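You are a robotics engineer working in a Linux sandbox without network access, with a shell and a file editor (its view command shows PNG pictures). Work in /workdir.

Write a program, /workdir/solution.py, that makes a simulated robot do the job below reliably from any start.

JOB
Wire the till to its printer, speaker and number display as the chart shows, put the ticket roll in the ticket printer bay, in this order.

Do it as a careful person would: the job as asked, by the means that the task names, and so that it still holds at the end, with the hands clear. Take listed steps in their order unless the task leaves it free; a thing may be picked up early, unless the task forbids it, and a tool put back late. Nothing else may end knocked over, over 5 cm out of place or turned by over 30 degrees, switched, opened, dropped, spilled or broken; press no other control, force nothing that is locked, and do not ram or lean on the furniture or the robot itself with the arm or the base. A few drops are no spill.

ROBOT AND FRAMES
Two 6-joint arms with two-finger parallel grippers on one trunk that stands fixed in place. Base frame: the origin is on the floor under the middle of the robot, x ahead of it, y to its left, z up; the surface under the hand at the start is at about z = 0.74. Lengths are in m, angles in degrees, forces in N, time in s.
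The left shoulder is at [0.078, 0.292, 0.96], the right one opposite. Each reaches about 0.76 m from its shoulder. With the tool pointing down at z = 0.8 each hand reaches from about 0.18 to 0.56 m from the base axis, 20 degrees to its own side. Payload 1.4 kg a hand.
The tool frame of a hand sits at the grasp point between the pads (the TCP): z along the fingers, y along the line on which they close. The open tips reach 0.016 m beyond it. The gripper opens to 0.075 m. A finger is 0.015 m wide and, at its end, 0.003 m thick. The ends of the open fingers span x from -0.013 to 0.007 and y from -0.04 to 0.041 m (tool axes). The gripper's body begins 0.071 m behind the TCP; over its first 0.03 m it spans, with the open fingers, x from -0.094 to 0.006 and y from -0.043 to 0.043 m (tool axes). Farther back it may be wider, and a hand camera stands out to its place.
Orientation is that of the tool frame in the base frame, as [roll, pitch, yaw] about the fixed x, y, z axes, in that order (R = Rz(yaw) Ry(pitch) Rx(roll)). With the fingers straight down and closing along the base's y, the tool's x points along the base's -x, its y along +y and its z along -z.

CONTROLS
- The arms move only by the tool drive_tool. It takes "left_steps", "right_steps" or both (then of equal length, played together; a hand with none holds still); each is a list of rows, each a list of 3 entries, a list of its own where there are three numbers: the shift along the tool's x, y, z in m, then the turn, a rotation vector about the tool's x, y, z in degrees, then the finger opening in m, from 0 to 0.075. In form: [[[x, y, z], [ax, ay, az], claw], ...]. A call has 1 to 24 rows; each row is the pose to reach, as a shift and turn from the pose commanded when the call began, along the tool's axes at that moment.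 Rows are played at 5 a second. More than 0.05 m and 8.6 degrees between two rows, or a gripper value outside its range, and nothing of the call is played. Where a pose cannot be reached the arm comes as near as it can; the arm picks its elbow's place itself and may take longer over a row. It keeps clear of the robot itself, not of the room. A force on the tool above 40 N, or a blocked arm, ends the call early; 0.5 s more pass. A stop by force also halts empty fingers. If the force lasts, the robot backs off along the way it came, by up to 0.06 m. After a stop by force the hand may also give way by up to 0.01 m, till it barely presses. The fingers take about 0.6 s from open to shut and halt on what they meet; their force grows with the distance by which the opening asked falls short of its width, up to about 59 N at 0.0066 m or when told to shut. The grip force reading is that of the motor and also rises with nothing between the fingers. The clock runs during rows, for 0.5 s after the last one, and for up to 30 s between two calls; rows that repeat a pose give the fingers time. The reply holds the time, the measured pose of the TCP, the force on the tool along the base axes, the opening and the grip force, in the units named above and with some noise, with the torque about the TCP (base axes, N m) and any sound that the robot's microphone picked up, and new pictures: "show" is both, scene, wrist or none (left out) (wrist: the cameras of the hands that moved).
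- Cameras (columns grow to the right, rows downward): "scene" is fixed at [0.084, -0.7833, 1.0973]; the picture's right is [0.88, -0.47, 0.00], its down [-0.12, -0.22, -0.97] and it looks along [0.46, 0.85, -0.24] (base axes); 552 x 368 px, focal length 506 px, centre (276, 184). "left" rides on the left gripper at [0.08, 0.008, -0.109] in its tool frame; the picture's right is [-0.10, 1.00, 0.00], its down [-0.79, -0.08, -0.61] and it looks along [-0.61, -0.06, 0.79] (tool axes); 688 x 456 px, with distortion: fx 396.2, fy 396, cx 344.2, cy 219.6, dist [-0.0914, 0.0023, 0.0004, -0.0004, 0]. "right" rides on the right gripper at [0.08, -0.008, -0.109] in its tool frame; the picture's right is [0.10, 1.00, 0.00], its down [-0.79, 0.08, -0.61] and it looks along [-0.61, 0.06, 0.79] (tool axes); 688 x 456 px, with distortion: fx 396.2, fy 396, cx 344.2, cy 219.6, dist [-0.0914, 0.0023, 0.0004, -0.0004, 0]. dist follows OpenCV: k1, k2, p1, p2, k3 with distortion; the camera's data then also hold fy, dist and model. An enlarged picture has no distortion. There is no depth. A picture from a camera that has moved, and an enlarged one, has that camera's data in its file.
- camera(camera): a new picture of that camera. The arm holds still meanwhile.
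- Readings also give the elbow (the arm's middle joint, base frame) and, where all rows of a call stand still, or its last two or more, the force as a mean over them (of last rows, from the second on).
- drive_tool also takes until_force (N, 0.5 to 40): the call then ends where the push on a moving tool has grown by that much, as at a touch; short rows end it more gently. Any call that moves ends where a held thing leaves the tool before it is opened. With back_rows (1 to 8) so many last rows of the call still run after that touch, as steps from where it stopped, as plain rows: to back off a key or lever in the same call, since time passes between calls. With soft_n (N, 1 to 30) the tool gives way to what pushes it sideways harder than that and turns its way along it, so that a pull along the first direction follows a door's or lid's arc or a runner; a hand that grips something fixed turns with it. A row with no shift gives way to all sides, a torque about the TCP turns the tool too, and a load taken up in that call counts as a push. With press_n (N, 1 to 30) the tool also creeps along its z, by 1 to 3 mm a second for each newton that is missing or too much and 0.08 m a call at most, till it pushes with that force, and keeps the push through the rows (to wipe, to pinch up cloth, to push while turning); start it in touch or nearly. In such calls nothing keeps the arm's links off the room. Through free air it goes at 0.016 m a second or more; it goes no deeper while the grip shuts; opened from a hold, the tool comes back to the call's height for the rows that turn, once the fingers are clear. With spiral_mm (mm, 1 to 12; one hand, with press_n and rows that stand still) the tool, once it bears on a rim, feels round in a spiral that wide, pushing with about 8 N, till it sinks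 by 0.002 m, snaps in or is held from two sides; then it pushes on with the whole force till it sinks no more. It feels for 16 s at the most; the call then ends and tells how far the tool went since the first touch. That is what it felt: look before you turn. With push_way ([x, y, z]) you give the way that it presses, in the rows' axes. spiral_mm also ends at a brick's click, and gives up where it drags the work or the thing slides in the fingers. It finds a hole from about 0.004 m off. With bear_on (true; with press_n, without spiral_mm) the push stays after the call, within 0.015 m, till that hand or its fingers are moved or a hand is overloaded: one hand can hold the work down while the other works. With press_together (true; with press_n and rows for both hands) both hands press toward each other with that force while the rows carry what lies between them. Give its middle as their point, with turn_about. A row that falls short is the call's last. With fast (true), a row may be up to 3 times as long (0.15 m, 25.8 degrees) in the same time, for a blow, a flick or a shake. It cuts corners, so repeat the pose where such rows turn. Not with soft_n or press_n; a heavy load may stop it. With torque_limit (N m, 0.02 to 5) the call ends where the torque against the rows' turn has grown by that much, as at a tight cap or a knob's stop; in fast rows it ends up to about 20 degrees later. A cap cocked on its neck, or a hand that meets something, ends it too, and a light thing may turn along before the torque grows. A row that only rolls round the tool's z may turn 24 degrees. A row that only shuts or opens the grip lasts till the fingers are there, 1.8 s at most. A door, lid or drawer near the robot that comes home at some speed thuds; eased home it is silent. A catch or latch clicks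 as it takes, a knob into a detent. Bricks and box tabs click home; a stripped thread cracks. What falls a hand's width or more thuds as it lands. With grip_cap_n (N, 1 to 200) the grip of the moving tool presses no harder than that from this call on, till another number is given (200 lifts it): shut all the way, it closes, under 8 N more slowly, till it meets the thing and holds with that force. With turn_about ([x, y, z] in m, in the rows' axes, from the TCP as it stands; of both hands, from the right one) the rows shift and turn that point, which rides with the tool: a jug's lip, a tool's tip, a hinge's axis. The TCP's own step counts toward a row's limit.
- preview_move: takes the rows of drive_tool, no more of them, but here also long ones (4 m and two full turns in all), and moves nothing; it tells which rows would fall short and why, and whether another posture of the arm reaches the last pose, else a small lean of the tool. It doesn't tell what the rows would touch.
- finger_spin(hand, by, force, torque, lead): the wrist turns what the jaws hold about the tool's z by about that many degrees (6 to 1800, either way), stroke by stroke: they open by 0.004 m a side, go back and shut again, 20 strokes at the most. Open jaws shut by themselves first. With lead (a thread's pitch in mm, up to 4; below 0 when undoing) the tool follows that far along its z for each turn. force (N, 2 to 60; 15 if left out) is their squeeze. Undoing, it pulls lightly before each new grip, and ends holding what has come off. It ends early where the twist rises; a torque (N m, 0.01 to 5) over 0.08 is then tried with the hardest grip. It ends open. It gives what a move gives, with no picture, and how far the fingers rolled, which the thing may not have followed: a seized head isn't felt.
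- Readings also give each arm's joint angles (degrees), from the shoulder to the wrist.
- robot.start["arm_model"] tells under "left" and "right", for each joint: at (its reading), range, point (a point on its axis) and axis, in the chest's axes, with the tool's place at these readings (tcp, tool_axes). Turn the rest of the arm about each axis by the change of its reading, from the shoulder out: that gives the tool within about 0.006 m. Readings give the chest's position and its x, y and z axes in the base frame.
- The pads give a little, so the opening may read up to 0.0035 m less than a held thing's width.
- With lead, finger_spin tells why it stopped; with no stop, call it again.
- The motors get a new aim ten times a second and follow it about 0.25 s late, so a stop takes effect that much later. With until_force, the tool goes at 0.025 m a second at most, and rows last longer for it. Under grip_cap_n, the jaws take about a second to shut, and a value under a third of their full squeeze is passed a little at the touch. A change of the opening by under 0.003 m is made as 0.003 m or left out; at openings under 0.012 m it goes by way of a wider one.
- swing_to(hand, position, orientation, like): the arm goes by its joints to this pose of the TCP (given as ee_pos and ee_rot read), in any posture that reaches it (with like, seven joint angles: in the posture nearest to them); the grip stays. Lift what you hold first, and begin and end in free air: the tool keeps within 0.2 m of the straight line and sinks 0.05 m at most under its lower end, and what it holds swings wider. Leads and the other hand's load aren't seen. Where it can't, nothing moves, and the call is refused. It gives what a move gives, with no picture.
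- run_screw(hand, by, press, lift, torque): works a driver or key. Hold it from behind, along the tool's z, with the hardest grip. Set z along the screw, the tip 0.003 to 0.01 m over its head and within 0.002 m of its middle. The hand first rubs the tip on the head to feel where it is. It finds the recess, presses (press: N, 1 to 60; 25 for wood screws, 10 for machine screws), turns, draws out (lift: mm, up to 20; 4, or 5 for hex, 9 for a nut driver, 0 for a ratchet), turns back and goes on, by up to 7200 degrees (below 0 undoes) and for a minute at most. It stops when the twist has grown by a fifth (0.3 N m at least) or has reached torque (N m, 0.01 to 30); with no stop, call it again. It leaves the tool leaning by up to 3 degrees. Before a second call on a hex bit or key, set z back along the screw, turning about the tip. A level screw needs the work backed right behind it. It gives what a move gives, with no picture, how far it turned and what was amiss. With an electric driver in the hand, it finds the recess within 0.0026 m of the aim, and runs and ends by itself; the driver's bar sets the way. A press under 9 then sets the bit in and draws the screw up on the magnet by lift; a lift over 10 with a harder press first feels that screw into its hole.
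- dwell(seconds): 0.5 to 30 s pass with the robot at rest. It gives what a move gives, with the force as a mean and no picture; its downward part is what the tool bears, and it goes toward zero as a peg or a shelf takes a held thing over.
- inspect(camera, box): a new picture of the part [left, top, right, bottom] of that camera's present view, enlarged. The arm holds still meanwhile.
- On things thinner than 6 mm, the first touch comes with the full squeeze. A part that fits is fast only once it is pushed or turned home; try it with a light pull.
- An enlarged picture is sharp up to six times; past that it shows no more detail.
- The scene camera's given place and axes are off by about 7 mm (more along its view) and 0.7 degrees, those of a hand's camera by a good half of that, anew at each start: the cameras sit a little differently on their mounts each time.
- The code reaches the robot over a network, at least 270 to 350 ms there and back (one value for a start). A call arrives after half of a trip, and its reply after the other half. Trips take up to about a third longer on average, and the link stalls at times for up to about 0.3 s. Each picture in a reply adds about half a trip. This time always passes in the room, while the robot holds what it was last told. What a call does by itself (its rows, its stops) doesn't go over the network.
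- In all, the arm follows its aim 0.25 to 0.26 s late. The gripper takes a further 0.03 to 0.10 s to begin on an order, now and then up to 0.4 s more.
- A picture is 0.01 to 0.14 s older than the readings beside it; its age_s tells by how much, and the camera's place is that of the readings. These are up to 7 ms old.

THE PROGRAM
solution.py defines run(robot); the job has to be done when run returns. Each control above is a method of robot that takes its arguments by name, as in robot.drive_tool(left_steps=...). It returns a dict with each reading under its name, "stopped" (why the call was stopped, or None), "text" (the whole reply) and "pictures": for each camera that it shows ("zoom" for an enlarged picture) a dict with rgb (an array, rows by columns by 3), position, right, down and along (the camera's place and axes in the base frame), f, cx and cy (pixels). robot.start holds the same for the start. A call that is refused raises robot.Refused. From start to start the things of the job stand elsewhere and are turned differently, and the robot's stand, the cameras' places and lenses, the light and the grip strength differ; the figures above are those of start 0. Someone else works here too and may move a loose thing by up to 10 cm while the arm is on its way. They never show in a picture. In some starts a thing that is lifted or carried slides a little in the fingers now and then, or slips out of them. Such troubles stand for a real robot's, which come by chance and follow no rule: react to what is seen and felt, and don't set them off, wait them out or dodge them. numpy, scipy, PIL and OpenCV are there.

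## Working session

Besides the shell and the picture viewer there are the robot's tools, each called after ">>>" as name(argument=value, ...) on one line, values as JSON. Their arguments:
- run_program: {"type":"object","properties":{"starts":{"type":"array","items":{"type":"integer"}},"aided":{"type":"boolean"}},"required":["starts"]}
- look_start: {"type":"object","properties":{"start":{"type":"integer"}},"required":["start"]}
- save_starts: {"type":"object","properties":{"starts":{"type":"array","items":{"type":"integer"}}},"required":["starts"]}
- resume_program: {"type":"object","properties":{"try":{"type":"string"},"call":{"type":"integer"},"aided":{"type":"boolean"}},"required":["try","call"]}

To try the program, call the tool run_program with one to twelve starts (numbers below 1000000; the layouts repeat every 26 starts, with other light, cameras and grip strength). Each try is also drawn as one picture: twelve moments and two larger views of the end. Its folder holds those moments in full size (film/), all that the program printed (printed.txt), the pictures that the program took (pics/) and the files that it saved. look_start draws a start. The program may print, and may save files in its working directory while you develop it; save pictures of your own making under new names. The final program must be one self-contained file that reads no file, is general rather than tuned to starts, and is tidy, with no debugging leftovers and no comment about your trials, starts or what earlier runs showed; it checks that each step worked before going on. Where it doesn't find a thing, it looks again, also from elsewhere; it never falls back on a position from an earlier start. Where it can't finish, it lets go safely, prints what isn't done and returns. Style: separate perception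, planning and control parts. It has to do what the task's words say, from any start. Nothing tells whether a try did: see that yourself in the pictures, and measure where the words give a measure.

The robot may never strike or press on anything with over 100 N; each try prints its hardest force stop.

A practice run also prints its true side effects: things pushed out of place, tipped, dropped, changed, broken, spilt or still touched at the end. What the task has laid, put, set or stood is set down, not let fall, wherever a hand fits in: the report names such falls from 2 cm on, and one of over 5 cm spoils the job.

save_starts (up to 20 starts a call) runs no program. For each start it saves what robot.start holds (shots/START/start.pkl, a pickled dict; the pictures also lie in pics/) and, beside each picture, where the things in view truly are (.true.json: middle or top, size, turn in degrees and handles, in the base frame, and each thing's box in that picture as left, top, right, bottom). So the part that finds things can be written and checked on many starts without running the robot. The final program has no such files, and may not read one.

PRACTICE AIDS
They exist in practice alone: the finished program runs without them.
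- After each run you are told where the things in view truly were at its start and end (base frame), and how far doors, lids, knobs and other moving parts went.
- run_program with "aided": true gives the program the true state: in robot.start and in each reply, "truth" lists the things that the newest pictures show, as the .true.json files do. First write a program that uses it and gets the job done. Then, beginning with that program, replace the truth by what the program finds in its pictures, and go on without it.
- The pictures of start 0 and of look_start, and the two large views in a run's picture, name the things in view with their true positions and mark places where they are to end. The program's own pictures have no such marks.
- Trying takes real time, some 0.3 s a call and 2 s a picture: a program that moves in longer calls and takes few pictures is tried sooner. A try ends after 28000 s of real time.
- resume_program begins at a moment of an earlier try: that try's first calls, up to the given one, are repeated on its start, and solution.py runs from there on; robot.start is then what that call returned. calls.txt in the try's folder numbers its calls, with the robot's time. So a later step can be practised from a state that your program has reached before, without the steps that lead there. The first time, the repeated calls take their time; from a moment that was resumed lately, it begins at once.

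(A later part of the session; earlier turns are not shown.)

```bash
cd /workdir; cat src/10_base.py src/20_models.py src/25_plugs.py
```

```text
"""Wires a till to its printer, speaker and number display, then loads the ticket roll.

Parts: models of the things, geometry and kinematics, perception, planning, control, the job.
Lengths are in metres and angles in radians unless a name or comment says otherwise.
"""
import itertools
from collections import Counter
from dataclasses import dataclass, field
from functools import lru_cache, partial

import cv2
import numpy as np
from scipy import ndimage
from scipy.optimize import least_squares
from scipy.spatial.transform import Rotation

MM = 0.001
DEG = np.pi / 180
TABLE_Z = 0.74
UP = np.array([0.0, 0.0, 1.0])
HANDS = ("left", "right")


# ======================================================================================
# Geometry and kinematics
# ======================================================================================

def turn(vector):
    """Rotation matrix of a rotation vector."""
    return cv2.Rodrigues(np.asarray(vector, float))[0]


def turn_vector(matrix):
    return Rotation.from_matrix(matrix).as_rotvec()


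def frame(axes=None, origin=(0, 0, 0)):
    pose = np.eye(4)
    if axes is not None:
        pose[:3, :3] = axes
    pose[:3, 3] = origin
    return pose


def inverse(pose):
    return frame(pose[:3, :3].T, -pose[:3, :3].T @ pose[:3, 3])


def carry(pose, points):
    """Points given in a frame, expressed in that frame's parent."""
    return np.asarray(points, float) @ pose[:3, :3].T + pose[:3, 3]


def nudged(pose, step):
    """The pose shifted by step[:3] and turned by step[3:], both in its own axes."""
    return pose @ frame(turn(step[3:]), step[:3])


def shifted(pose, shift):
    return frame(pose[:3, :3], pose[:3, 3] + shift)


def gap(start, end):
    """The step that nudges start onto end."""
    between = inverse(start) @ end
    return np.r_[between[:3, 3], turn_vector(between[:3, :3])]


def level_frame(x, y, heading, z=TABLE_Z):
    return frame(turn(UP * heading), (x, y, z))


def heading_of(pose):
    return np.arctan2(pose[1, 0], pose[0, 0])


def wrapped(angle):
    return (angle + np.pi) % (2 * np.pi) - np.pi


def unit(vector):
    return vector / np.linalg.norm(vector, axis=-1, keepdims=True)


def tool_axes(heading, tilt):
    """Fingers down and closing across the heading, then tilted so that they point along it."""
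    return turn(UP * heading) @ turn([0, -tilt, 0]) @ np.diag([-1.0, 1.0, -1.0])


def jacobian(function, x, step=1e-6):
    """Value and numerical derivative of a vector function."""
    value = function(x)
    return value, np.stack([(function(x + e) - value) / step for e in np.eye(len(x)) * step], axis=1)


class Kinematics:
    """The six moving joints of one arm, in the base frame."""

    def __init__(self, start, hand):
        model = start["arm_model"][hand]
        self.moving = [i for i, (low, high) in enumerate(model["range"]) if high > low]
        chest = np.array(start["chest position"])
        self.home = np.radians(model["at"])[self.moving]
        self.limits = np.radians(model["range"])[self.moving]
        self.points = np.array(model["point"])[self.moving] + chest
        self.axes = unit(np.array(model["axis"])[self.moving])
        axes = Rotation.from_matrix(np.array(model["tool_axes"]).T).as_matrix()
        self.tool = frame(axes, np.array(model["tcp"]) + chest)

    def chain(self, joints):
        """Tool pose, and each joint's point and axis."""
        pose, points, axes = np.eye(4), [], []
        for point, axis, angle in zip(self.points, self.axes, joints - self.home):
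            points.append(carry(pose, point))
            axes.append(pose[:3, :3] @ axis)
            rotation = turn(axis * angle)
            pose = pose @ frame(rotation, point - rotation @ point)
        return pose @ self.tool, np.array(points), np.array(axes)

    def motion(self, joints):
        """Tool pose, and the tool's step (in its own axes) for each radian of each joint."""
        pose, points, axes = self.chain(joints)
        rotation = pose[:3, :3]
        return pose, np.hstack([np.cross(axes, pose[:3, 3] - points) @ rotation, axes @ rotation]).T

    def solve(self, goal, joints=None):
        """Joint angles that reach the pose, or None."""
        joints = self.home.copy() if joints is None else joints.copy()
        weight = np.array([1, 1, 1, 0.2, 0.2, 0.2])
        for _ in range(40):
            pose, motion = self.motion(joints)
            error, motion = gap(pose, goal) * weight, motion * weight[:, None]
            if np.linalg.norm(error) < 0.03 * MM:
                return joints
            step = np.linalg.solve(motion.T @ motion + 1e-4 * np.eye(6), motion.T @ error)
            joints = np.clip(joints + step / max(1, np.abs(step).max() / 0.4), *self.limits.T)
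        return None

    def room(self, joints):
        """Angle left to the nearest joint stop."""
        return min((joints - self.limits[:, 0]).min(), (self.limits[:, 1] - joints).min())


# ======================================================================================
# Models of the things
# ======================================================================================

# Bold capitals of the printed labels, 100 units high: advance, then outline and holes as x y pairs.
GLYPHS = {
    "A": (105, "4 0 40 100 65 100 101 0 80 0 72 26 33 26 25 0", "38 41 66 41 52 85"),
    "D": (105, "10 0 10 100 47 100 69 97 85 87 96 70 99 50 96 31 86 14 71 4 52 0",
          "31 16 50 16 65 20 75 33 78 50 75 67 65 79 47 84 31 84"),
    "E": (97, "10 0 10 100 88 100 88 84 31 84 31 59 84 59 84 43 31 43 31 16 91 16 91 0"),
    "I": (40.4, "10 0 10 100 31 100 31 0"),
    "K": (105, "10 0 10 100 31 100 31 55 76 100 100 100 58 58 104 0 79 0 43 46 31 36 31 0"),
    "L": (88.8, "10 0 10 100 31 100 31 16 84 16 84 0"),
    "N": (105, "10 0 10 100 34 100 77 24 77 100 95 100 95 0 71 0 28 76 28 0"),
    "O": (113, "6 50 10 72 22 90 38 99 56 101 75 99 91 90 103 72 107 50 103 28 91 10 75 1 56 -1 38 1 22 10 10 28",
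          "27 50 30 33 40 20 56 15 73 20 83 33 86 50 83 67 73 80 56 85 40 80 30 67"),
    "P": (97, "10 0 10 100 55 100 72 97 84 89 91 77 92 66 88 53 79 42 68 37 55 35 31 35 31 0",
          "31 51 53 51 65 55 71 67 66 79 52 84 31 84"),
    "R": (105, "10 0 10 100 60 100 76 98 88 92 96 81 97 70 95 58 87 48 75 42 102 0 78 0 55 38 31 38 31 0",
          "31 54 58 54 71 58 76 69 71 80 58 84 31 84"),
    "S": (97, "4 26 24 29 29 20 38 15 49 14 64 17 71 27 67 36 55 41 30 47 16 55 9 64 8 75 12 88 24 98 48 101 "
              "70 98 82 90 89 75 68 73 62 83 48 87 33 84 28 74 33 66 47 61 71 55 85 46 91 30 87 13 74 2 48 -1 "
              "25 1 11 11"),
    "T": (88.8, "34 0 34 84 2 84 2 100 87 100 87 84 55 84 55 0"),
    "Y": (83.6, "25 0 25 41 -11 100 11 100 35 58 60 100 82 100 46 41 46 0"),
    "8": (80.8, "40 101 24 99 12 91 7 76 11 61 24 52 10 45 4 28 8 12 21 2 40 -2 60 2 73 12 77 28 71 45 57 52 "
                "70 61 74 76 69 91 57 99",
          "40 45 51 41 56 29 52 17 40 13 29 17 25 29 30 41", "40 87 50 83 53 73 50 63 40 59 31 63 28 73 31 83"),
}


def box_outline(u, v, width, height):
    return np.array([(-1, -1), (-1, 1), (1, 1), (1, -1)]) * (width / 2, height / 2) + (u, v)


def disc_outline(u, v, diameter, corners=32):
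    angles = np.arange(corners) * 2 * np.pi / corners
    return np.c_[np.cos(angles), np.sin(angles)] * diameter / 2 + (u, v)


def lettering(word, u, v, width, height):
    """The outlines of each letter of a word whose middle is at (u, v)."""
    letters, pen = [], 0
    for letter in word:
        advance, *outlines = GLYPHS[letter]
        letters.append([np.array(o.split(), float).reshape(-1, 2) + (pen, 0) for o in outlines])
        pen += advance
    left, right = letters[0][0][:, 0].min(), letters[-1][0][:, 0].max()
    scale = (width / (right - left), height / 100)
    return [[(o - ((left + right) / 2, 50)) * scale + (u, v) for o in letter] for letter in letters]


@dataclass(eq=False)
class Face:
    """What is printed on the side of a device that carries its sockets.

    Places are in mm: u to the right of the face's middle, v above the table. The device's frame
    stands at u = v = 0, with x pointing into the device.
    """
    paint: float
    ink: float
    shapes: list = field(default_factory=list)
    marks: list = field(default_factory=list)
    letters: list = field(default_factory=list)
    landmarks: list = field(default_factory=list)
    sockets: dict = field(default_factory=dict)

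    def add(self, outlines, shade, margin=None):
        """Prints a shape; with a margin, it also becomes a mark to measure by."""
        self.shapes.append((outlines, shade))
        if margin is not None:
            corners = np.vstack(outlines)
            self.marks.append((*(corners.min(0) - margin), *(corners.max(0) + margin)))

    def add_word(self, word, u, v, width, height):
        for letter in lettering(word, u, v, width, height):
            self.add(letter, self.ink, margin=1.4)
            self.letters.append(self.marks.pop())

    def add_socket(self, name, u, label):
        """Prints a socket and its label, given as (offset, width, height)."""
        size, (offset, width, height) = SOCKET_SIZES[name], label
        outline = box_outline if len(size) == 2 else disc_outline
        self.add([outline(u, SOCKET_V, *np.add(size, 2 * SOCKET_RIM))], 150, margin=0.8)
        self.add([outline(u, SOCKET_V, *size)], 30)
        self.sockets[name] = self.marks[-1]
        self.add_word(name.upper(), u + offset, LABEL_V, width, height)
        self.landmarks.append((u - width / 2 - 3, SOCKET_V - 8, u + width / 2 + 3, LABEL_V + 7))


SOCKET_SIZES = {"printer": (12.6, 9.2), "speaker": (4.4,), "display": (6.4,)}
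SOCKET_RIM, SOCKET_PROUD, SOCKET_V, LABEL_V = 0.8, 0.3, 45.0, 65.7


def make_faces():
    till, printer, speaker, display = Face(180, 35), Face(50, 240), Face(160, 35), Face(48, 230)
    till.add_socket("printer", -90, label=(0.0, 53.0, 8.6))
    till.add_socket("display", 20, label=(0.0, 53.5, 8.9))
    till.add_socket("speaker", 100, label=(-0.25, 54.35, 7.9))
    for vents in np.split(np.linspace(-126.4, 127.3, 36), 12):
        till.add([box_outline(u, 15.55, 2.4, 17) for u in vents], 50, margin=2.2)
    printer.add_socket("printer", 0, label=(0.2, 53.8, 8.6))
    speaker.add_socket("speaker", 0, label=(-0.05, 54.25, 7.9))
    for columns in np.split(np.linspace(-27, 27, 8), 4):
        for rows in np.split(84 + 7.48 * np.arange(6), 3):
            speaker.add([disc_outline(u, v, 3.7) for u in columns for v in rows], 35, margin=1.8)
    display.add_socket("display", 0, label=(0.2, 53.5, 8.9))
    display.add([box_outline(0, 113, 88, 58)], 22)
    for digit in lettering("88", -0.15, 112.65, 61.6, 39.5):
        display.add(digit, 100, margin=1.5)
    bay = Face(100, 30, landmarks=[(-19.0, -7.0, 19.0, 7.0)])
    bay.add_word("ROLL", 0, 0, 33.2, 8.6)
    return {"till": till, "printer": printer, "speaker": speaker, "display": display, "bay": bay}


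FACES = make_faces()
DEVICES = ("till", "printer", "speaker", "display")


def face_points(uv, proud=0.0):
    """Places on a face, in mm, as points in the device's frame."""
    uv = np.asarray(uv, float)
    return np.stack([np.full(uv.shape[:-1], -proud), -uv[..., 0], uv[..., 1]], axis=-1) * MM


# Boxes (near x, far x, right y, left y, bottom z, top z) in each device's frame.
SOLIDS = {
    "till": [(0, 0.32, -0.145, 0.145, 0, 0.083), (0.014, 0.14, -0.125, 0.125, 0.083, 0.137),
             (0.16, 0.30, -0.13, 0.13, 0.083, 0.095)],
    "printer": [(0, 0.115, -0.0525, 0.0525, 0, 0.105)],
    "speaker": [(0, 0.07, -0.0425, 0.0425, 0, 0.139)],
    "display": [(0, 0.04, -0.0525, 0.0525, 0, 0.149)],
}
# The part of the table on which things may lie, in the printer's frame.
TABLE_TOP = (-0.27, 0.1, -0.75, 0.33, -0.01, 0.06)
# How far to the left of the till each device roughly stands; this only guides the search for it.
ROW = {"till": 0.0, "printer": 0.255, "speaker": -0.235, "display": -0.37}

OPEN = 0.075
CAMERA_AT = np.array([0.08, 0.0, -0.109])
# Sections through the end of a finger: z, front x, back x, thickness.
FINGER_END = ((0.016, -0.004, 0.005, 0.0028), (0.004, -0.0145, 0.0052, 0.0052), (-0.006, -0.023, 0.0055, 0.007))
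# A finger seen from the side (x, z), and boxes round the gripper, the wrist and the camera.
FINGER_PROFILE = ((0.0055, -0.071), (0.0055, -0.02), (0.005, 0.016), (-0.004, 0.016), (-0.032, -0.017),
                  (-0.05, -0.038), (-0.068, -0.046), (-0.094, -0.05), (-0.094, -0.071))
HAND_BLOCKS = ((-0.094, 0.006, -0.043, 0.043, -0.101, -0.071), (-0.1, 0.01, -0.045, 0.045, -0.135, -0.101),
               (-0.125, 0.0, -0.045, 0.045, -0.2, -0.135), (0.068, 0.091, -0.02, 0.02, -0.124, -0.101))


def finger_end(side, opening):
    """Corners of the end of the finger on the +y (side 1) or -y (side -1) side, in the tool frame."""
    return np.array([(x, side * (opening / 2 + y), z) for z, front, back, thickness in FINGER_END
                     for x in (front, back) for y in (0, thickness)])


def past_fingers(points, eye, opening, margin):
    """Which points the eye sees clear of nearly shut fingers; all in the tool frame."""
    x, y, z = np.moveaxis(np.linspace(points, eye, 60), 2, 0)
    front = np.interp(-z, *np.array([(-z, x) for x, z in FINGER_PROFILE[3:8]]).T)
    within = (np.abs(y) > opening / 2 - margin) & (x > front - margin) & (x < 0.0055 + margin) & (z < 0.016 + margin)
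    return ~within.any(axis=0)


def box_corners(box):
    return np.array(list(itertools.product(box[:2], box[2:4], box[4:])), float)


def box_distance(points, box):
    """Distance of points from a box; negative inside it."""
    beyond = np.maximum(np.array(box[::2]) - points, points - np.array(box[1::2]))
    return np.linalg.norm(np.maximum(beyond, 0), axis=-1) + np.minimum(beyond.max(axis=-1), 0)


# The direction, in the tool frame, in which the camera sees past the fingertips.
FREE_SIGHT = np.array([-np.sin(19 * DEG), 0.0, np.cos(19 * DEG)])
ROLL_RADIUS, ROLL_CORE, ROLL_WIDTH = 0.029, 0.006, 0.044
# The roll with its holder, in the roll's frame: y along its axis, z up.
ROLL_BOX = (-0.031, 0.031, -0.026, 0.026, -0.033, 0.03)
# In the printer's frame: the bay's floor, as a face, and the middle of the roll as it stands there.
BAY_FLOOR, BAY_DEPTH = frame(turn([0, np.pi / 2, 0]), (0.0495, 0.0, 0.08)), 0.024
ROLL_SEAT = BAY_FLOOR[:3, 3] + ROLL_RADIUS * UP
ROLL_RIMS = np.array([(x, side * ROLL_WIDTH / 2, z) for x, z in disc_outline(0, 0, 2 * ROLL_RADIUS) for side in (-1, 1)])


@dataclass(frozen=True)
class Lead:
    """A lead and the shape of its two plugs.

    A plug's frame sits in the middle of the front of its body: x along the tip, z up as it lies.
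    """
    colour: str
    device: str
    width: float
    length: float
    tip: float
    height: float = 12 * MM
    rounding: float = 3.0 * MM
    boot: float = 10 * MM
    boot_radii: tuple = (4.0 * MM, 2.8 * MM)

    @property
    def middle(self):
        return np.array([-self.length / 2, 0, 0])

    @property
    def point(self):
        return np.array([self.tip, 0, 0])

    @property
    def box(self):
        return -self.length - self.boot, self.tip, -self.width / 2, self.width / 2, -self.height / 2, self.height / 2


LEADS = (Lead("blue", "printer", 16 * MM, 28 * MM, 13 * MM),
         Lead("green", "speaker", 12 * MM, 28 * MM, 14 * MM),
         Lead("red", "display", 12 * MM, 28 * MM, 10 * MM))


@dataclass(frozen=True)
class Port:
    """The socket of a device that a lead goes into."""
    device: str
    lead: Lead

    def __str__(self):
        return f"the {self.lead.colour} lead into the {self.device}"
```

```bash
cd /workdir; cat src/30_camera.py src/40_world.py
```

```text
# ======================================================================================
# Perception: pictures, and the printed marks on the devices
# ======================================================================================

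class Picture:
    """One picture, with the camera's pose as read and as best known (x right, y down, z ahead)."""

    def __init__(self, data):
        axes = Rotation.from_matrix(np.c_[data["right"], data["down"], data["along"]]).as_matrix()
        self.read_pose = self.pose = frame(axes, data["position"])
        self.focal = np.array([data["f"], data.get("fy", data["f"])])
        self.centre = np.array([data["cx"], data["cy"]]) - PIXEL_SHIFT
        self.lens = np.array(data.get("dist", np.zeros(5)), float)
        self.rgb = np.asarray(data["rgb"], np.float32)
        self.size = np.array(self.rgb.shape[1::-1])
        self.grey = self.rgb[..., :2].min(axis=2)

    def distorted(self, flat):
        k1, k2, p1, p2, k3 = self.lens[:5]
        x, y = flat[..., 0], flat[..., 1]
        r2 = np.minimum(x * x + y * y, 2.5)
        radial = 1 + r2 * (k1 + r2 * (k2 + r2 * k3))
        return np.stack([x * radial + 2 * p1 * x * y + p2 * (r2 + 2 * x * x),
                         y * radial + 2 * p2 * x * y + p1 * (r2 + 2 * y * y)], axis=-1)

    def pixels(self, points, pose=None):
        local = carry(inverse(self.pose if pose is None else pose), points)
        return self.distorted(local[..., :2] / np.maximum(local[..., 2:], 1e-3)) * self.focal + self.centre

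    def rays(self, pixels):
        seen = (np.asarray(pixels, float) - self.centre) / self.focal
        flat = seen.copy()
        for _ in range(8):
            flat += seen - self.distorted(flat)
        return unit(np.concatenate([flat, np.ones_like(flat[..., :1])], axis=-1)) @ self.pose[:3, :3].T

    def on_level(self, pixels, z):
        """Where the pixels' rays meet the level plane at height z."""
        rays, eye = self.rays(pixels), self.pose[:3, 3]
        return eye + rays * (z - eye[2]) / np.minimum(rays[..., 2:], -1e-3)

    def holds(self, pixels, margin=1):
        return np.all((pixels >= margin) & (pixels <= self.size - 1 - margin), axis=-1)

    def sample(self, image, pixels, interpolation=cv2.INTER_LINEAR):
        return cv2.remap(image, pixels.astype(np.float32), None, interpolation, borderMode=cv2.BORDER_REPLICATE)


PIXEL_SHIFT = 0.5
PRINT_STEP = 0.1


@lru_cache(maxsize=None)
def printed(device, area):
    """An area (left, bottom, right, top; mm) of a device's face, drawn from its model."""
    left, bottom, right, top = area
    step = PRINT_STEP / 2
    image = np.full((round((top - bottom) / step), round((right - left) / step)), FACES[device].paint, np.uint8)
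    for outlines, shade in FACES[device].shapes:
        corners = [np.round((((o - (left, top)) * (1, -1)) / step - 0.5) * 16).astype(np.int32) for o in outlines]
        cv2.fillPoly(image, corners, shade, shift=4)
    return cv2.resize(image, None, fx=0.5, fy=0.5, interpolation=cv2.INTER_AREA).astype(np.float32)


def peak(scores):
    """Sub-pixel place (column, row) and height of the highest score, or None at the border."""
    row, column = np.unravel_index(scores.argmax(), scores.shape)
    if not (0 < row < scores.shape[0] - 1 and 0 < column < scores.shape[1] - 1):
        return None
    lines = scores[row, column - 1:column + 2], scores[row - 1:row + 2, column]
    fine = [0.5 * (a - c) / min(a - 2 * b + c, -1e-9) for a, b, c in lines]
    return np.add((column, row), fine), scores[row, column]


def match_area(picture, device, pose, area, reach, least_scale=1.0):
    """Seeks an area of a face within reach (mm) of where it is expected.

    Gives its middle in the device's frame, the pixel that shows it and the correlation, or None.
    """
    middle, size = np.add(area[:2], area[2:]) / 2, np.subtract(area[2:], area[:2])
    proud = SOCKET_PROUD if area in FACES[device].sockets.values() else 0.0
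    probe = carry(pose, face_points(middle + np.array([(0, 0), (1, 0), (0, 1)])))
    sight = unit(probe[0] - picture.pose[:3, 3])
    pixels = picture.pixels(probe)
    scale = np.linalg.norm(pixels[1:] - pixels[0], axis=1)
    if (sight @ pose[:3, 0] < 0.25 or sight @ picture.pose[:3, 2] < 0.6 or scale.min() < least_scale
            or not picture.holds(pixels[0], margin=-reach * scale.min())):
        return None
    count = np.maximum(np.round(size * np.minimum(scale * (1.0 if reach > 4 else 2.0), 8)), 4).astype(int)
    step = size / count
    pad = np.ceil(reach / step).astype(int) + 1
    grid = np.stack(np.meshgrid(*[np.arange(n + 2 * p) - (n - 1) / 2 - p for n, p in zip(count, pad)]), axis=-1)
    where = picture.pixels(carry(pose, face_points(middle + grid * step * (1, -1), proud)))
    is_digit = device == "display" and area[1] > 80
    seen = picture.sample(picture.rgb[..., 0].copy() if is_digit else picture.grey, where, cv2.INTER_CUBIC)
    blur = 0.6 / scale / PRINT_STEP
    model = cv2.GaussianBlur(printed(device, area), (0, 0), blur[0], sigmaY=blur[1])
    model = cv2.resize(model, tuple(count.tolist()), interpolation=cv2.INTER_AREA)
    found = peak(cv2.matchTemplate(seen, model, cv2.TM_CCOEFF_NORMED))
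    if found is None:
        return None
    place = middle + (found[0] - pad) * step * (1, -1)
    if not picture.holds(picture.pixels(carry(pose, face_points(box_outline(*place, *size * 0.9)))), 0).all():
        return None
    return face_points(middle, proud), picture.pixels(carry(pose, face_points(place, proud))), found[1]


def match_glimpse(picture, device, pose, window, reach):
    """Tells which part of a face a picture shows in a window where that part is expected.

    Gives the point of the device at the window's middle, its pixel and the correlation, or None.
    """
    middle, size = np.add(window[:2], window[2:]) / 2, np.subtract(window[2:], window[:2])
    grid = np.stack(np.meshgrid(*[np.arange(n) - (n - 1) / 2 for n in np.round(size / PRINT_STEP)]), axis=-1)
    where = picture.pixels(carry(pose, face_points(middle + grid * PRINT_STEP * (1, -1))))
    if not picture.holds(where).all():
        return None
    area = (*np.floor(middle - size / 2 - reach).tolist(), *np.ceil(middle + size / 2 + reach).tolist())
    pixel_size = size[0] / np.linalg.norm(where[0, 0] - where[0, -1])
    model = cv2.GaussianBlur(printed(device, area), (0, 0), 0.7 * pixel_size / PRINT_STEP)
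    found = peak(cv2.matchTemplate(model, picture.sample(picture.grey, where, cv2.INTER_CUBIC), cv2.TM_CCOEFF_NORMED))
    if found is None:
        return None
    place = (area[0], area[3]) + (found[0] + np.array(where.shape[1::-1]) / 2) * PRINT_STEP * (1, -1)
    return face_points(place), picture.pixels(carry(pose, face_points(middle))), found[1]


def match_fingertip(picture, tool, side, opening, reach):
    """Seeks a finger's end against a lighter ground; gives its tip in the tool frame and its pixel."""
    corners = finger_end(side, opening)
    outline = picture.pixels(carry(tool, corners))
    tip = corners[:4].mean(axis=0)
    expected = picture.pixels(carry(tool, tip))
    scale = picture.focal[0] * MM / np.linalg.norm(tip - CAMERA_AT)
    low, size = np.round(expected - np.array([8, 4]) * scale), np.round(np.array([16, 13]) * scale).astype(int)
    model = np.ones(size[::-1] * 4, np.float32)
    hull = cv2.convexHull(np.round((((outline - low) + 0.5) * 4 - 0.5) * 16).astype(np.int32))
    cv2.fillConvexPoly(model, hull, 0.0, shift=4)
    model = cv2.GaussianBlur(cv2.resize(model, tuple(size.tolist()), interpolation=cv2.INTER_AREA), (0, 0), 0.7)
    pad = int(reach * scale)
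    grid = np.stack(np.meshgrid(*[np.arange(-pad, n + pad) for n in size]), axis=-1) + low
    found = peak(cv2.matchTemplate(picture.sample(picture.rgb.max(axis=2), grid), model, cv2.TM_CCOEFF_NORMED))
    if found is None or found[1] < 0.9:
        return None
    return tip, expected + found[0] - pad


def yellowness(picture):
    rgb = cv2.GaussianBlur(picture.rgb, (0, 0), 1.5) + 1
    cast = np.median(rgb / rgb.mean(axis=2, keepdims=True), axis=(0, 1))
    rgb = rgb / cast
    brightness = rgb.max(axis=2)
    return (rgb[..., :2].min(axis=2) - rgb[..., 2]) / (brightness + 10), brightness / np.median(brightness)


def find_row(pictures):
    """Rough pose of the row of devices: where the cream, yellow and black boxes fit the colours best."""
    maps = []
    for picture in pictures:
        yellow, bright = yellowness(picture)
        cream, gold, dark = (yellow > 0.13) & (yellow < 0.47), yellow >= 0.47, (bright < 0.62) & (yellow < 0.13)
        grey = ~(cream | gold | dark)
        black = 0.5 * dark - 0.7 * grey
        looks = {"till": 1.0 * cream - grey, "speaker": 2.0 * gold - grey, "printer": black, "display": black}
        maps.append({d: cv2.GaussianBlur(m.astype(np.float32), (0, 0), 3) for d, m in looks.items()})
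    inner = {}
    for device, boxes in SOLIDS.items():
        box = np.add(boxes[0], np.tile([0.012, -0.012], 3))
        counts = (4, 4, 2) if device == "till" else (2, 2, 3)
        lines = [np.linspace(box[2 * i], box[2 * i + 1], n) for i, n in enumerate(counts)]
        inner[device] = np.array(list(itertools.product(*lines))) + (0, ROW[device], 0)

    def best(xs, ys, headings):
        places = np.array([(x, y, 0) for x in xs for y in ys])
        results = []
        for heading in headings:
            score = np.zeros(len(places))
            for (picture, looks), device in itertools.product(zip(pictures, maps), DEVICES):
                points = places[:, None] + carry(level_frame(0, 0, heading), inner[device])
                pixels = picture.pixels(points)
                seen = picture.holds(pixels) & ((points - picture.pose[:3, 3]) @ picture.pose[:3, 2] > 0.05)
                score += (picture.sample(looks[device], pixels) * seen).sum(axis=1)
            results.append((score.max(), *places[score.argmax(), :2], heading))
        return max(results)

    _, x, y, heading = best(np.arange(0.2, 0.8, 0.025), np.arange(-0.6, 0.6, 0.025), np.arange(-72, 73, 8) * DEG)
    near = np.linspace(-1, 1, 9)
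    score, x, y, heading = best(x + 0.03 * near, y + 0.03 * near, heading + 10 * DEG * near)
    return level_frame(x, y, heading), score


class Bearings:
    """One hand's estimate of where the devices stand, and of how it and its camera differ from their readings.

    An iterated Kalman filter over the devices' places, the joints' steady offsets, their play, which
    changes as the arm moves, and the error of the camera's mount. An offset of the first joint only
    turns all that this hand sees and does alike, so it is left at zero.
    """
    SPREADS = {"offset": np.array([0.01, 1.5, 1.5, 3.5, 1.5, 1.5]) * DEG,
               "play": np.array([0.28, 0.15, 0.15, 0.25, 0.25, 0.35]) * DEG,
               "mount": np.array([7 * MM, 5 * MM, 8 * MM, 0.5 * DEG, 0.5 * DEG, 0.5 * DEG]),
               **{device: np.array([0.03, 0.04, 8 * DEG]) for device in DEVICES}}

    def __init__(self, kinematics, row):
        self.kinematics = kinematics
        ends = np.cumsum([len(s) for s in self.SPREADS.values()])
        self.part = {name: np.arange(end - len(s), end) for (name, s), end in zip(self.SPREADS.items(), ends)}
        self.state = np.zeros(ends[-1])
        self.covariance = np.diag(np.concatenate(list(self.SPREADS.values())) ** 2)
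        self.joints = self.read = self.slip = None
        self.found, self.studied, self.tips_seen = set(), set(), set()
        for device in DEVICES:
            self.expect(device, row @ frame(None, (0, ROW[device], 0)))

    def expect(self, device, pose):
        """Forgets what is known of a device, but for a rough place."""
        self.state[self.part[device]] = (*pose[:2, 3], heading_of(pose))
        self.blend(device, 0.0, self.SPREADS[device])
        self.found.discard(device)
        self.studied.discard(device)

    def learn_from(self, other):
        for device in other.found - self.found:
            self.expect(device, other.device(device))

    def blend(self, name, keep, spread):
        """Keeps a share of what is known about a part of the state and adds fresh uncertainty."""
        part, keep = self.part[name], np.broadcast_to(keep, len(spread))
        self.covariance[part] *= keep[:, None]
        self.covariance[:, part] *= keep
        self.covariance[part, part] += np.square(spread)

    def note_reading(self, read, joints):
        if self.joints is not None:
            keep = np.exp(-np.abs(joints - self.joints) / (0.5 * DEG))
            self.state[self.part["play"]] *= keep
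            self.blend("play", keep, self.SPREADS["play"] * np.sqrt(1 - keep ** 2))
        self.read, self.joints = read, joints
        self.slip = read @ inverse(self.kinematics.chain(joints)[0])

    def device(self, name, state=None):
        return level_frame(*(self.state if state is None else state)[self.part[name]])

    def socket(self, port):
        """Frame at the mouth of a socket, x pointing into it."""
        area = FACES[port.device].sockets[port.lead.device]
        return self.device(port.device) @ frame(None, face_points(np.add(area[:2], area[2:]) / 2, SOCKET_PROUD))

    def seat(self):
        """The roll's pose in the printer's bay."""
        return self.device("printer") @ frame(None, ROLL_SEAT)

    def clearance(self, points):
        """Distance of each point from the nearest device; negative inside one."""
        distances = []
        for device, boxes in SOLIDS.items():
            local = carry(inverse(self.device(device)), points)
            distances += [box_distance(local, box) for box in boxes]
        return np.min(distances, axis=0)

    def hides(self, eye, points):
        """Whether a device stands between the eye and each point."""
        return self.clearance(np.linspace(eye + 0 * points, points, 60)).min(axis=0) < 0

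    def joint_errors(self, state=None):
        state = self.state if state is None else state
        return state[self.part["offset"]] + state[self.part["play"]]

    def tool(self, state=None):
        """Where the hand truly is."""
        return self.slip @ self.kinematics.chain(self.joints + self.joint_errors(state))[0]

    def mounted(self, on_tool, state=None):
        """Where a camera truly is that is said to sit thus on the tool."""
        state = self.state if state is None else state
        pivot = frame(None, CAMERA_AT)
        return self.tool(state) @ nudged(pivot, state[self.part["mount"]]) @ inverse(pivot) @ on_tool

    def camera(self, picture, state=None):
        return self.mounted(inverse(self.read) @ picture.read_pose, state)

    def solve(self, picture, sightings, noise, start):
        """The state and covariance that best explain sightings (owner, point, pixel), and who agrees."""
        owners = np.array([s[0] for s in sightings])
        points, pixels = (np.array([s[i] for s in sightings]) for i in (1, 2))
        noise = np.where(owners == "tool", 2 * noise, noise)[:, None]
        active = np.concatenate([part for name, part in self.part.items() if name not in DEVICES or name in owners])
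        state = start.copy()

        def misfit(values):
            trial = state.copy()
            trial[active] = values
            placed = np.empty_like(points)
            for owner in set(owners):
                pose = self.tool(trial) if owner == "tool" else self.device(owner, trial)
                placed[owners == owner] = carry(pose, points[owners == owner])
            return ((picture.pixels(placed, self.camera(picture, trial)) - pixels) / noise).ravel()

        prior = np.linalg.inv(self.covariance)
        for tolerance in (100, 30, 10, 4, 2.5, 2.5):
            error, slope = jacobian(misfit, state[active])
            distance = np.linalg.norm(error.reshape(-1, 2), axis=1)
            weight = np.repeat(1 / (1 + (distance / tolerance) ** 2) ** 2, 2)
            information, pull = prior.copy(), prior @ (state - self.state)
            information[np.ix_(active, active)] += slope.T @ (slope * weight[:, None])
            pull[active] += slope.T @ (weight * error)
            state -= np.linalg.solve(information, pull)
        return state, np.linalg.inv(information), distance < 4

    def doubts(self, picture):
        """For each device, how far it may be from where this camera expects it."""
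        def places(state):
            view = inverse(self.camera(picture, state))
            return np.concatenate([carry(view @ self.device(d, state), (0, 0, SOCKET_V * MM)) for d in DEVICES])

        slopes = np.split(jacobian(places, self.state)[1], len(DEVICES))
        return {d: np.sqrt(np.linalg.eigvalsh(s @ self.covariance @ s.T)[-1]) for d, s in zip(DEVICES, slopes)}

    def search(self, picture, device):
        """Sightings of a device's labels, sought widely and at several distances."""
        best = []
        for depth, twist in itertools.product(np.arange(-0.06, 0.061, 0.02), (-8 * DEG, 0, 8 * DEG)):
            pose = nudged(self.device(device), (depth, 0, 0, 0, 0, twist))
            found = [match_area(picture, device, pose, area, 60, 0.6) for area in FACES[device].landmarks]
            found = [f for f in found if f and f[2] > 0.66]
            best = max(best, found, key=lambda group: sum(f[2] - 0.5 for f in group))
        return [(device, *f[:2]) for f in best]

    def sightings(self, picture, state, device, areas, reach, least_score, least_scale):
        pose = self.device(device, state)
        matches = [match_area(picture, device, pose, area, reach, least_scale) for area in areas]
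        return [(device, *match[:2]) for match in matches if match and match[2] > least_score]

    def fingertips(self, picture, opening):
        if opening < OPEN - 0.5 * MM or not picture.lens.any():
            return []
        tips = [match_fingertip(picture, self.tool(), side, OPEN, 3 if side in self.tips_seen else 16) for side in (-1, 1)]
        return [("tool", *tip) for tip in tips if tip]

    def observe(self, picture, opening):
        """Takes in a picture of the hand's camera and sets its pose. Gives the marks that it confirmed."""
        self.blend("till", 1.0, np.array([0.3 * MM, 0.3 * MM, 0.05 * DEG]))
        state = self.state
        picture.pose = self.camera(picture)
        noise = 0.25 if picture.lens.any() else 0.4
        tips, doubts, rough = self.fingertips(picture, opening), self.doubts(picture), []
        for device in DEVICES:
            if doubts[device] < 6 * MM:
                rough += self.sightings(picture, state, device, FACES[device].landmarks, 16, 0.66, 0.6)
            elif picture.lens.any():
                rough += self.search(picture, device)
        sure = {device for device in DEVICES if doubts[device] < 2 * MM}
        if rough:
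            state = self.solve(picture, tips + rough, 1.5 * picture.focal[0] / 400, state)[0]
        for reach, slack in ((3.4, 3), (1.6, 1)):
            picture.pose, seen = self.camera(picture, state), list(tips)
            for device in sure | {s[0] for s in rough}:
                letters = self.sightings(picture, state, device, FACES[device].letters, reach, 0.8, 1.1)
                if len(letters) >= 5 or device in sure:
                    seen += letters + self.sightings(picture, state, device, FACES[device].marks, reach, 0.8, 1.1)
            if not seen:
                picture.pose = self.camera(picture)
                return []
            state, covariance, agree = self.solve(picture, seen, noise * slack, state)
        self.state, self.covariance = state, (covariance + covariance.T) / 2
        picture.pose = self.camera(picture)
        seen = [s for s, ok in zip(seen, agree) if ok]
        self.tips_seen |= {np.sign(s[1][1]) for s in seen if s[0] == "tool"}
        self.found |= {device for device in DEVICES if sum(s[0] == device for s in seen) >= 5}
        return [s for s in seen if s[0] != "tool"]

    def glimpse(self, picture, port, opening, reach):
        """Takes in what shows of a socket's label between the shut fingers. Tells whether it was made out."""
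        device, pose, to_tool = port.device, self.device(port.device), inverse(self.tool())
        area = FACES[device].sockets[port.lead.device]
        places = (area[0] + area[2]) / 2 + np.arange(-20, 20, 0.5)
        rows = LABEL_V - 7, LABEL_V + 6.5
        free = [past_fingers(carry(to_tool @ pose, face_points(np.c_[places, np.full(len(places), v)])),
                             carry(to_tool, picture.pose[:3, 3]), opening, 0.7 * MM) for v in rows]
        places = places[free[0] & free[1]]
        if len(places) < 10:
            return False
        match = match_glimpse(picture, device, pose, (places[0], rows[0], places[-1], rows[1]), reach)
        if match is None or match[2] < 0.85:
            return False
        self.state, self.covariance, _ = self.solve(picture, [(device, *match[:2])], 0.5, self.state)
        picture.pose = self.camera(picture)
        picture.marks.append((device, *match[:2]))
        return True

    def read_bay(self, picture):
        """Takes in the word on the floor of the printer's bay. Tells whether it was made out."""
        self.blend("printer", 1.0, np.array([2 * MM, 2 * MM, 0.5 * DEG]))
        state = self.state
        for areas, reach in ((FACES["bay"].landmarks, 14), (FACES["bay"].letters, 2.5)):
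            picture.pose, floor = self.camera(picture, state), self.device("printer", state) @ BAY_FLOOR
            matches = [match_area(picture, "bay", floor, area, reach) for area in areas]
            seen = [("printer", carry(BAY_FLOOR, match[0]), match[1]) for match in matches if match and match[2] > 0.7]
            if 2 * len(seen) <= len(areas):
                picture.pose = self.camera(picture)
                return False
            state, covariance, _ = self.solve(picture, seen, 0.4, state)
        self.state, self.covariance = state, (covariance + covariance.T) / 2
        picture.pose = self.camera(picture)
        picture.marks += seen
        return True
```

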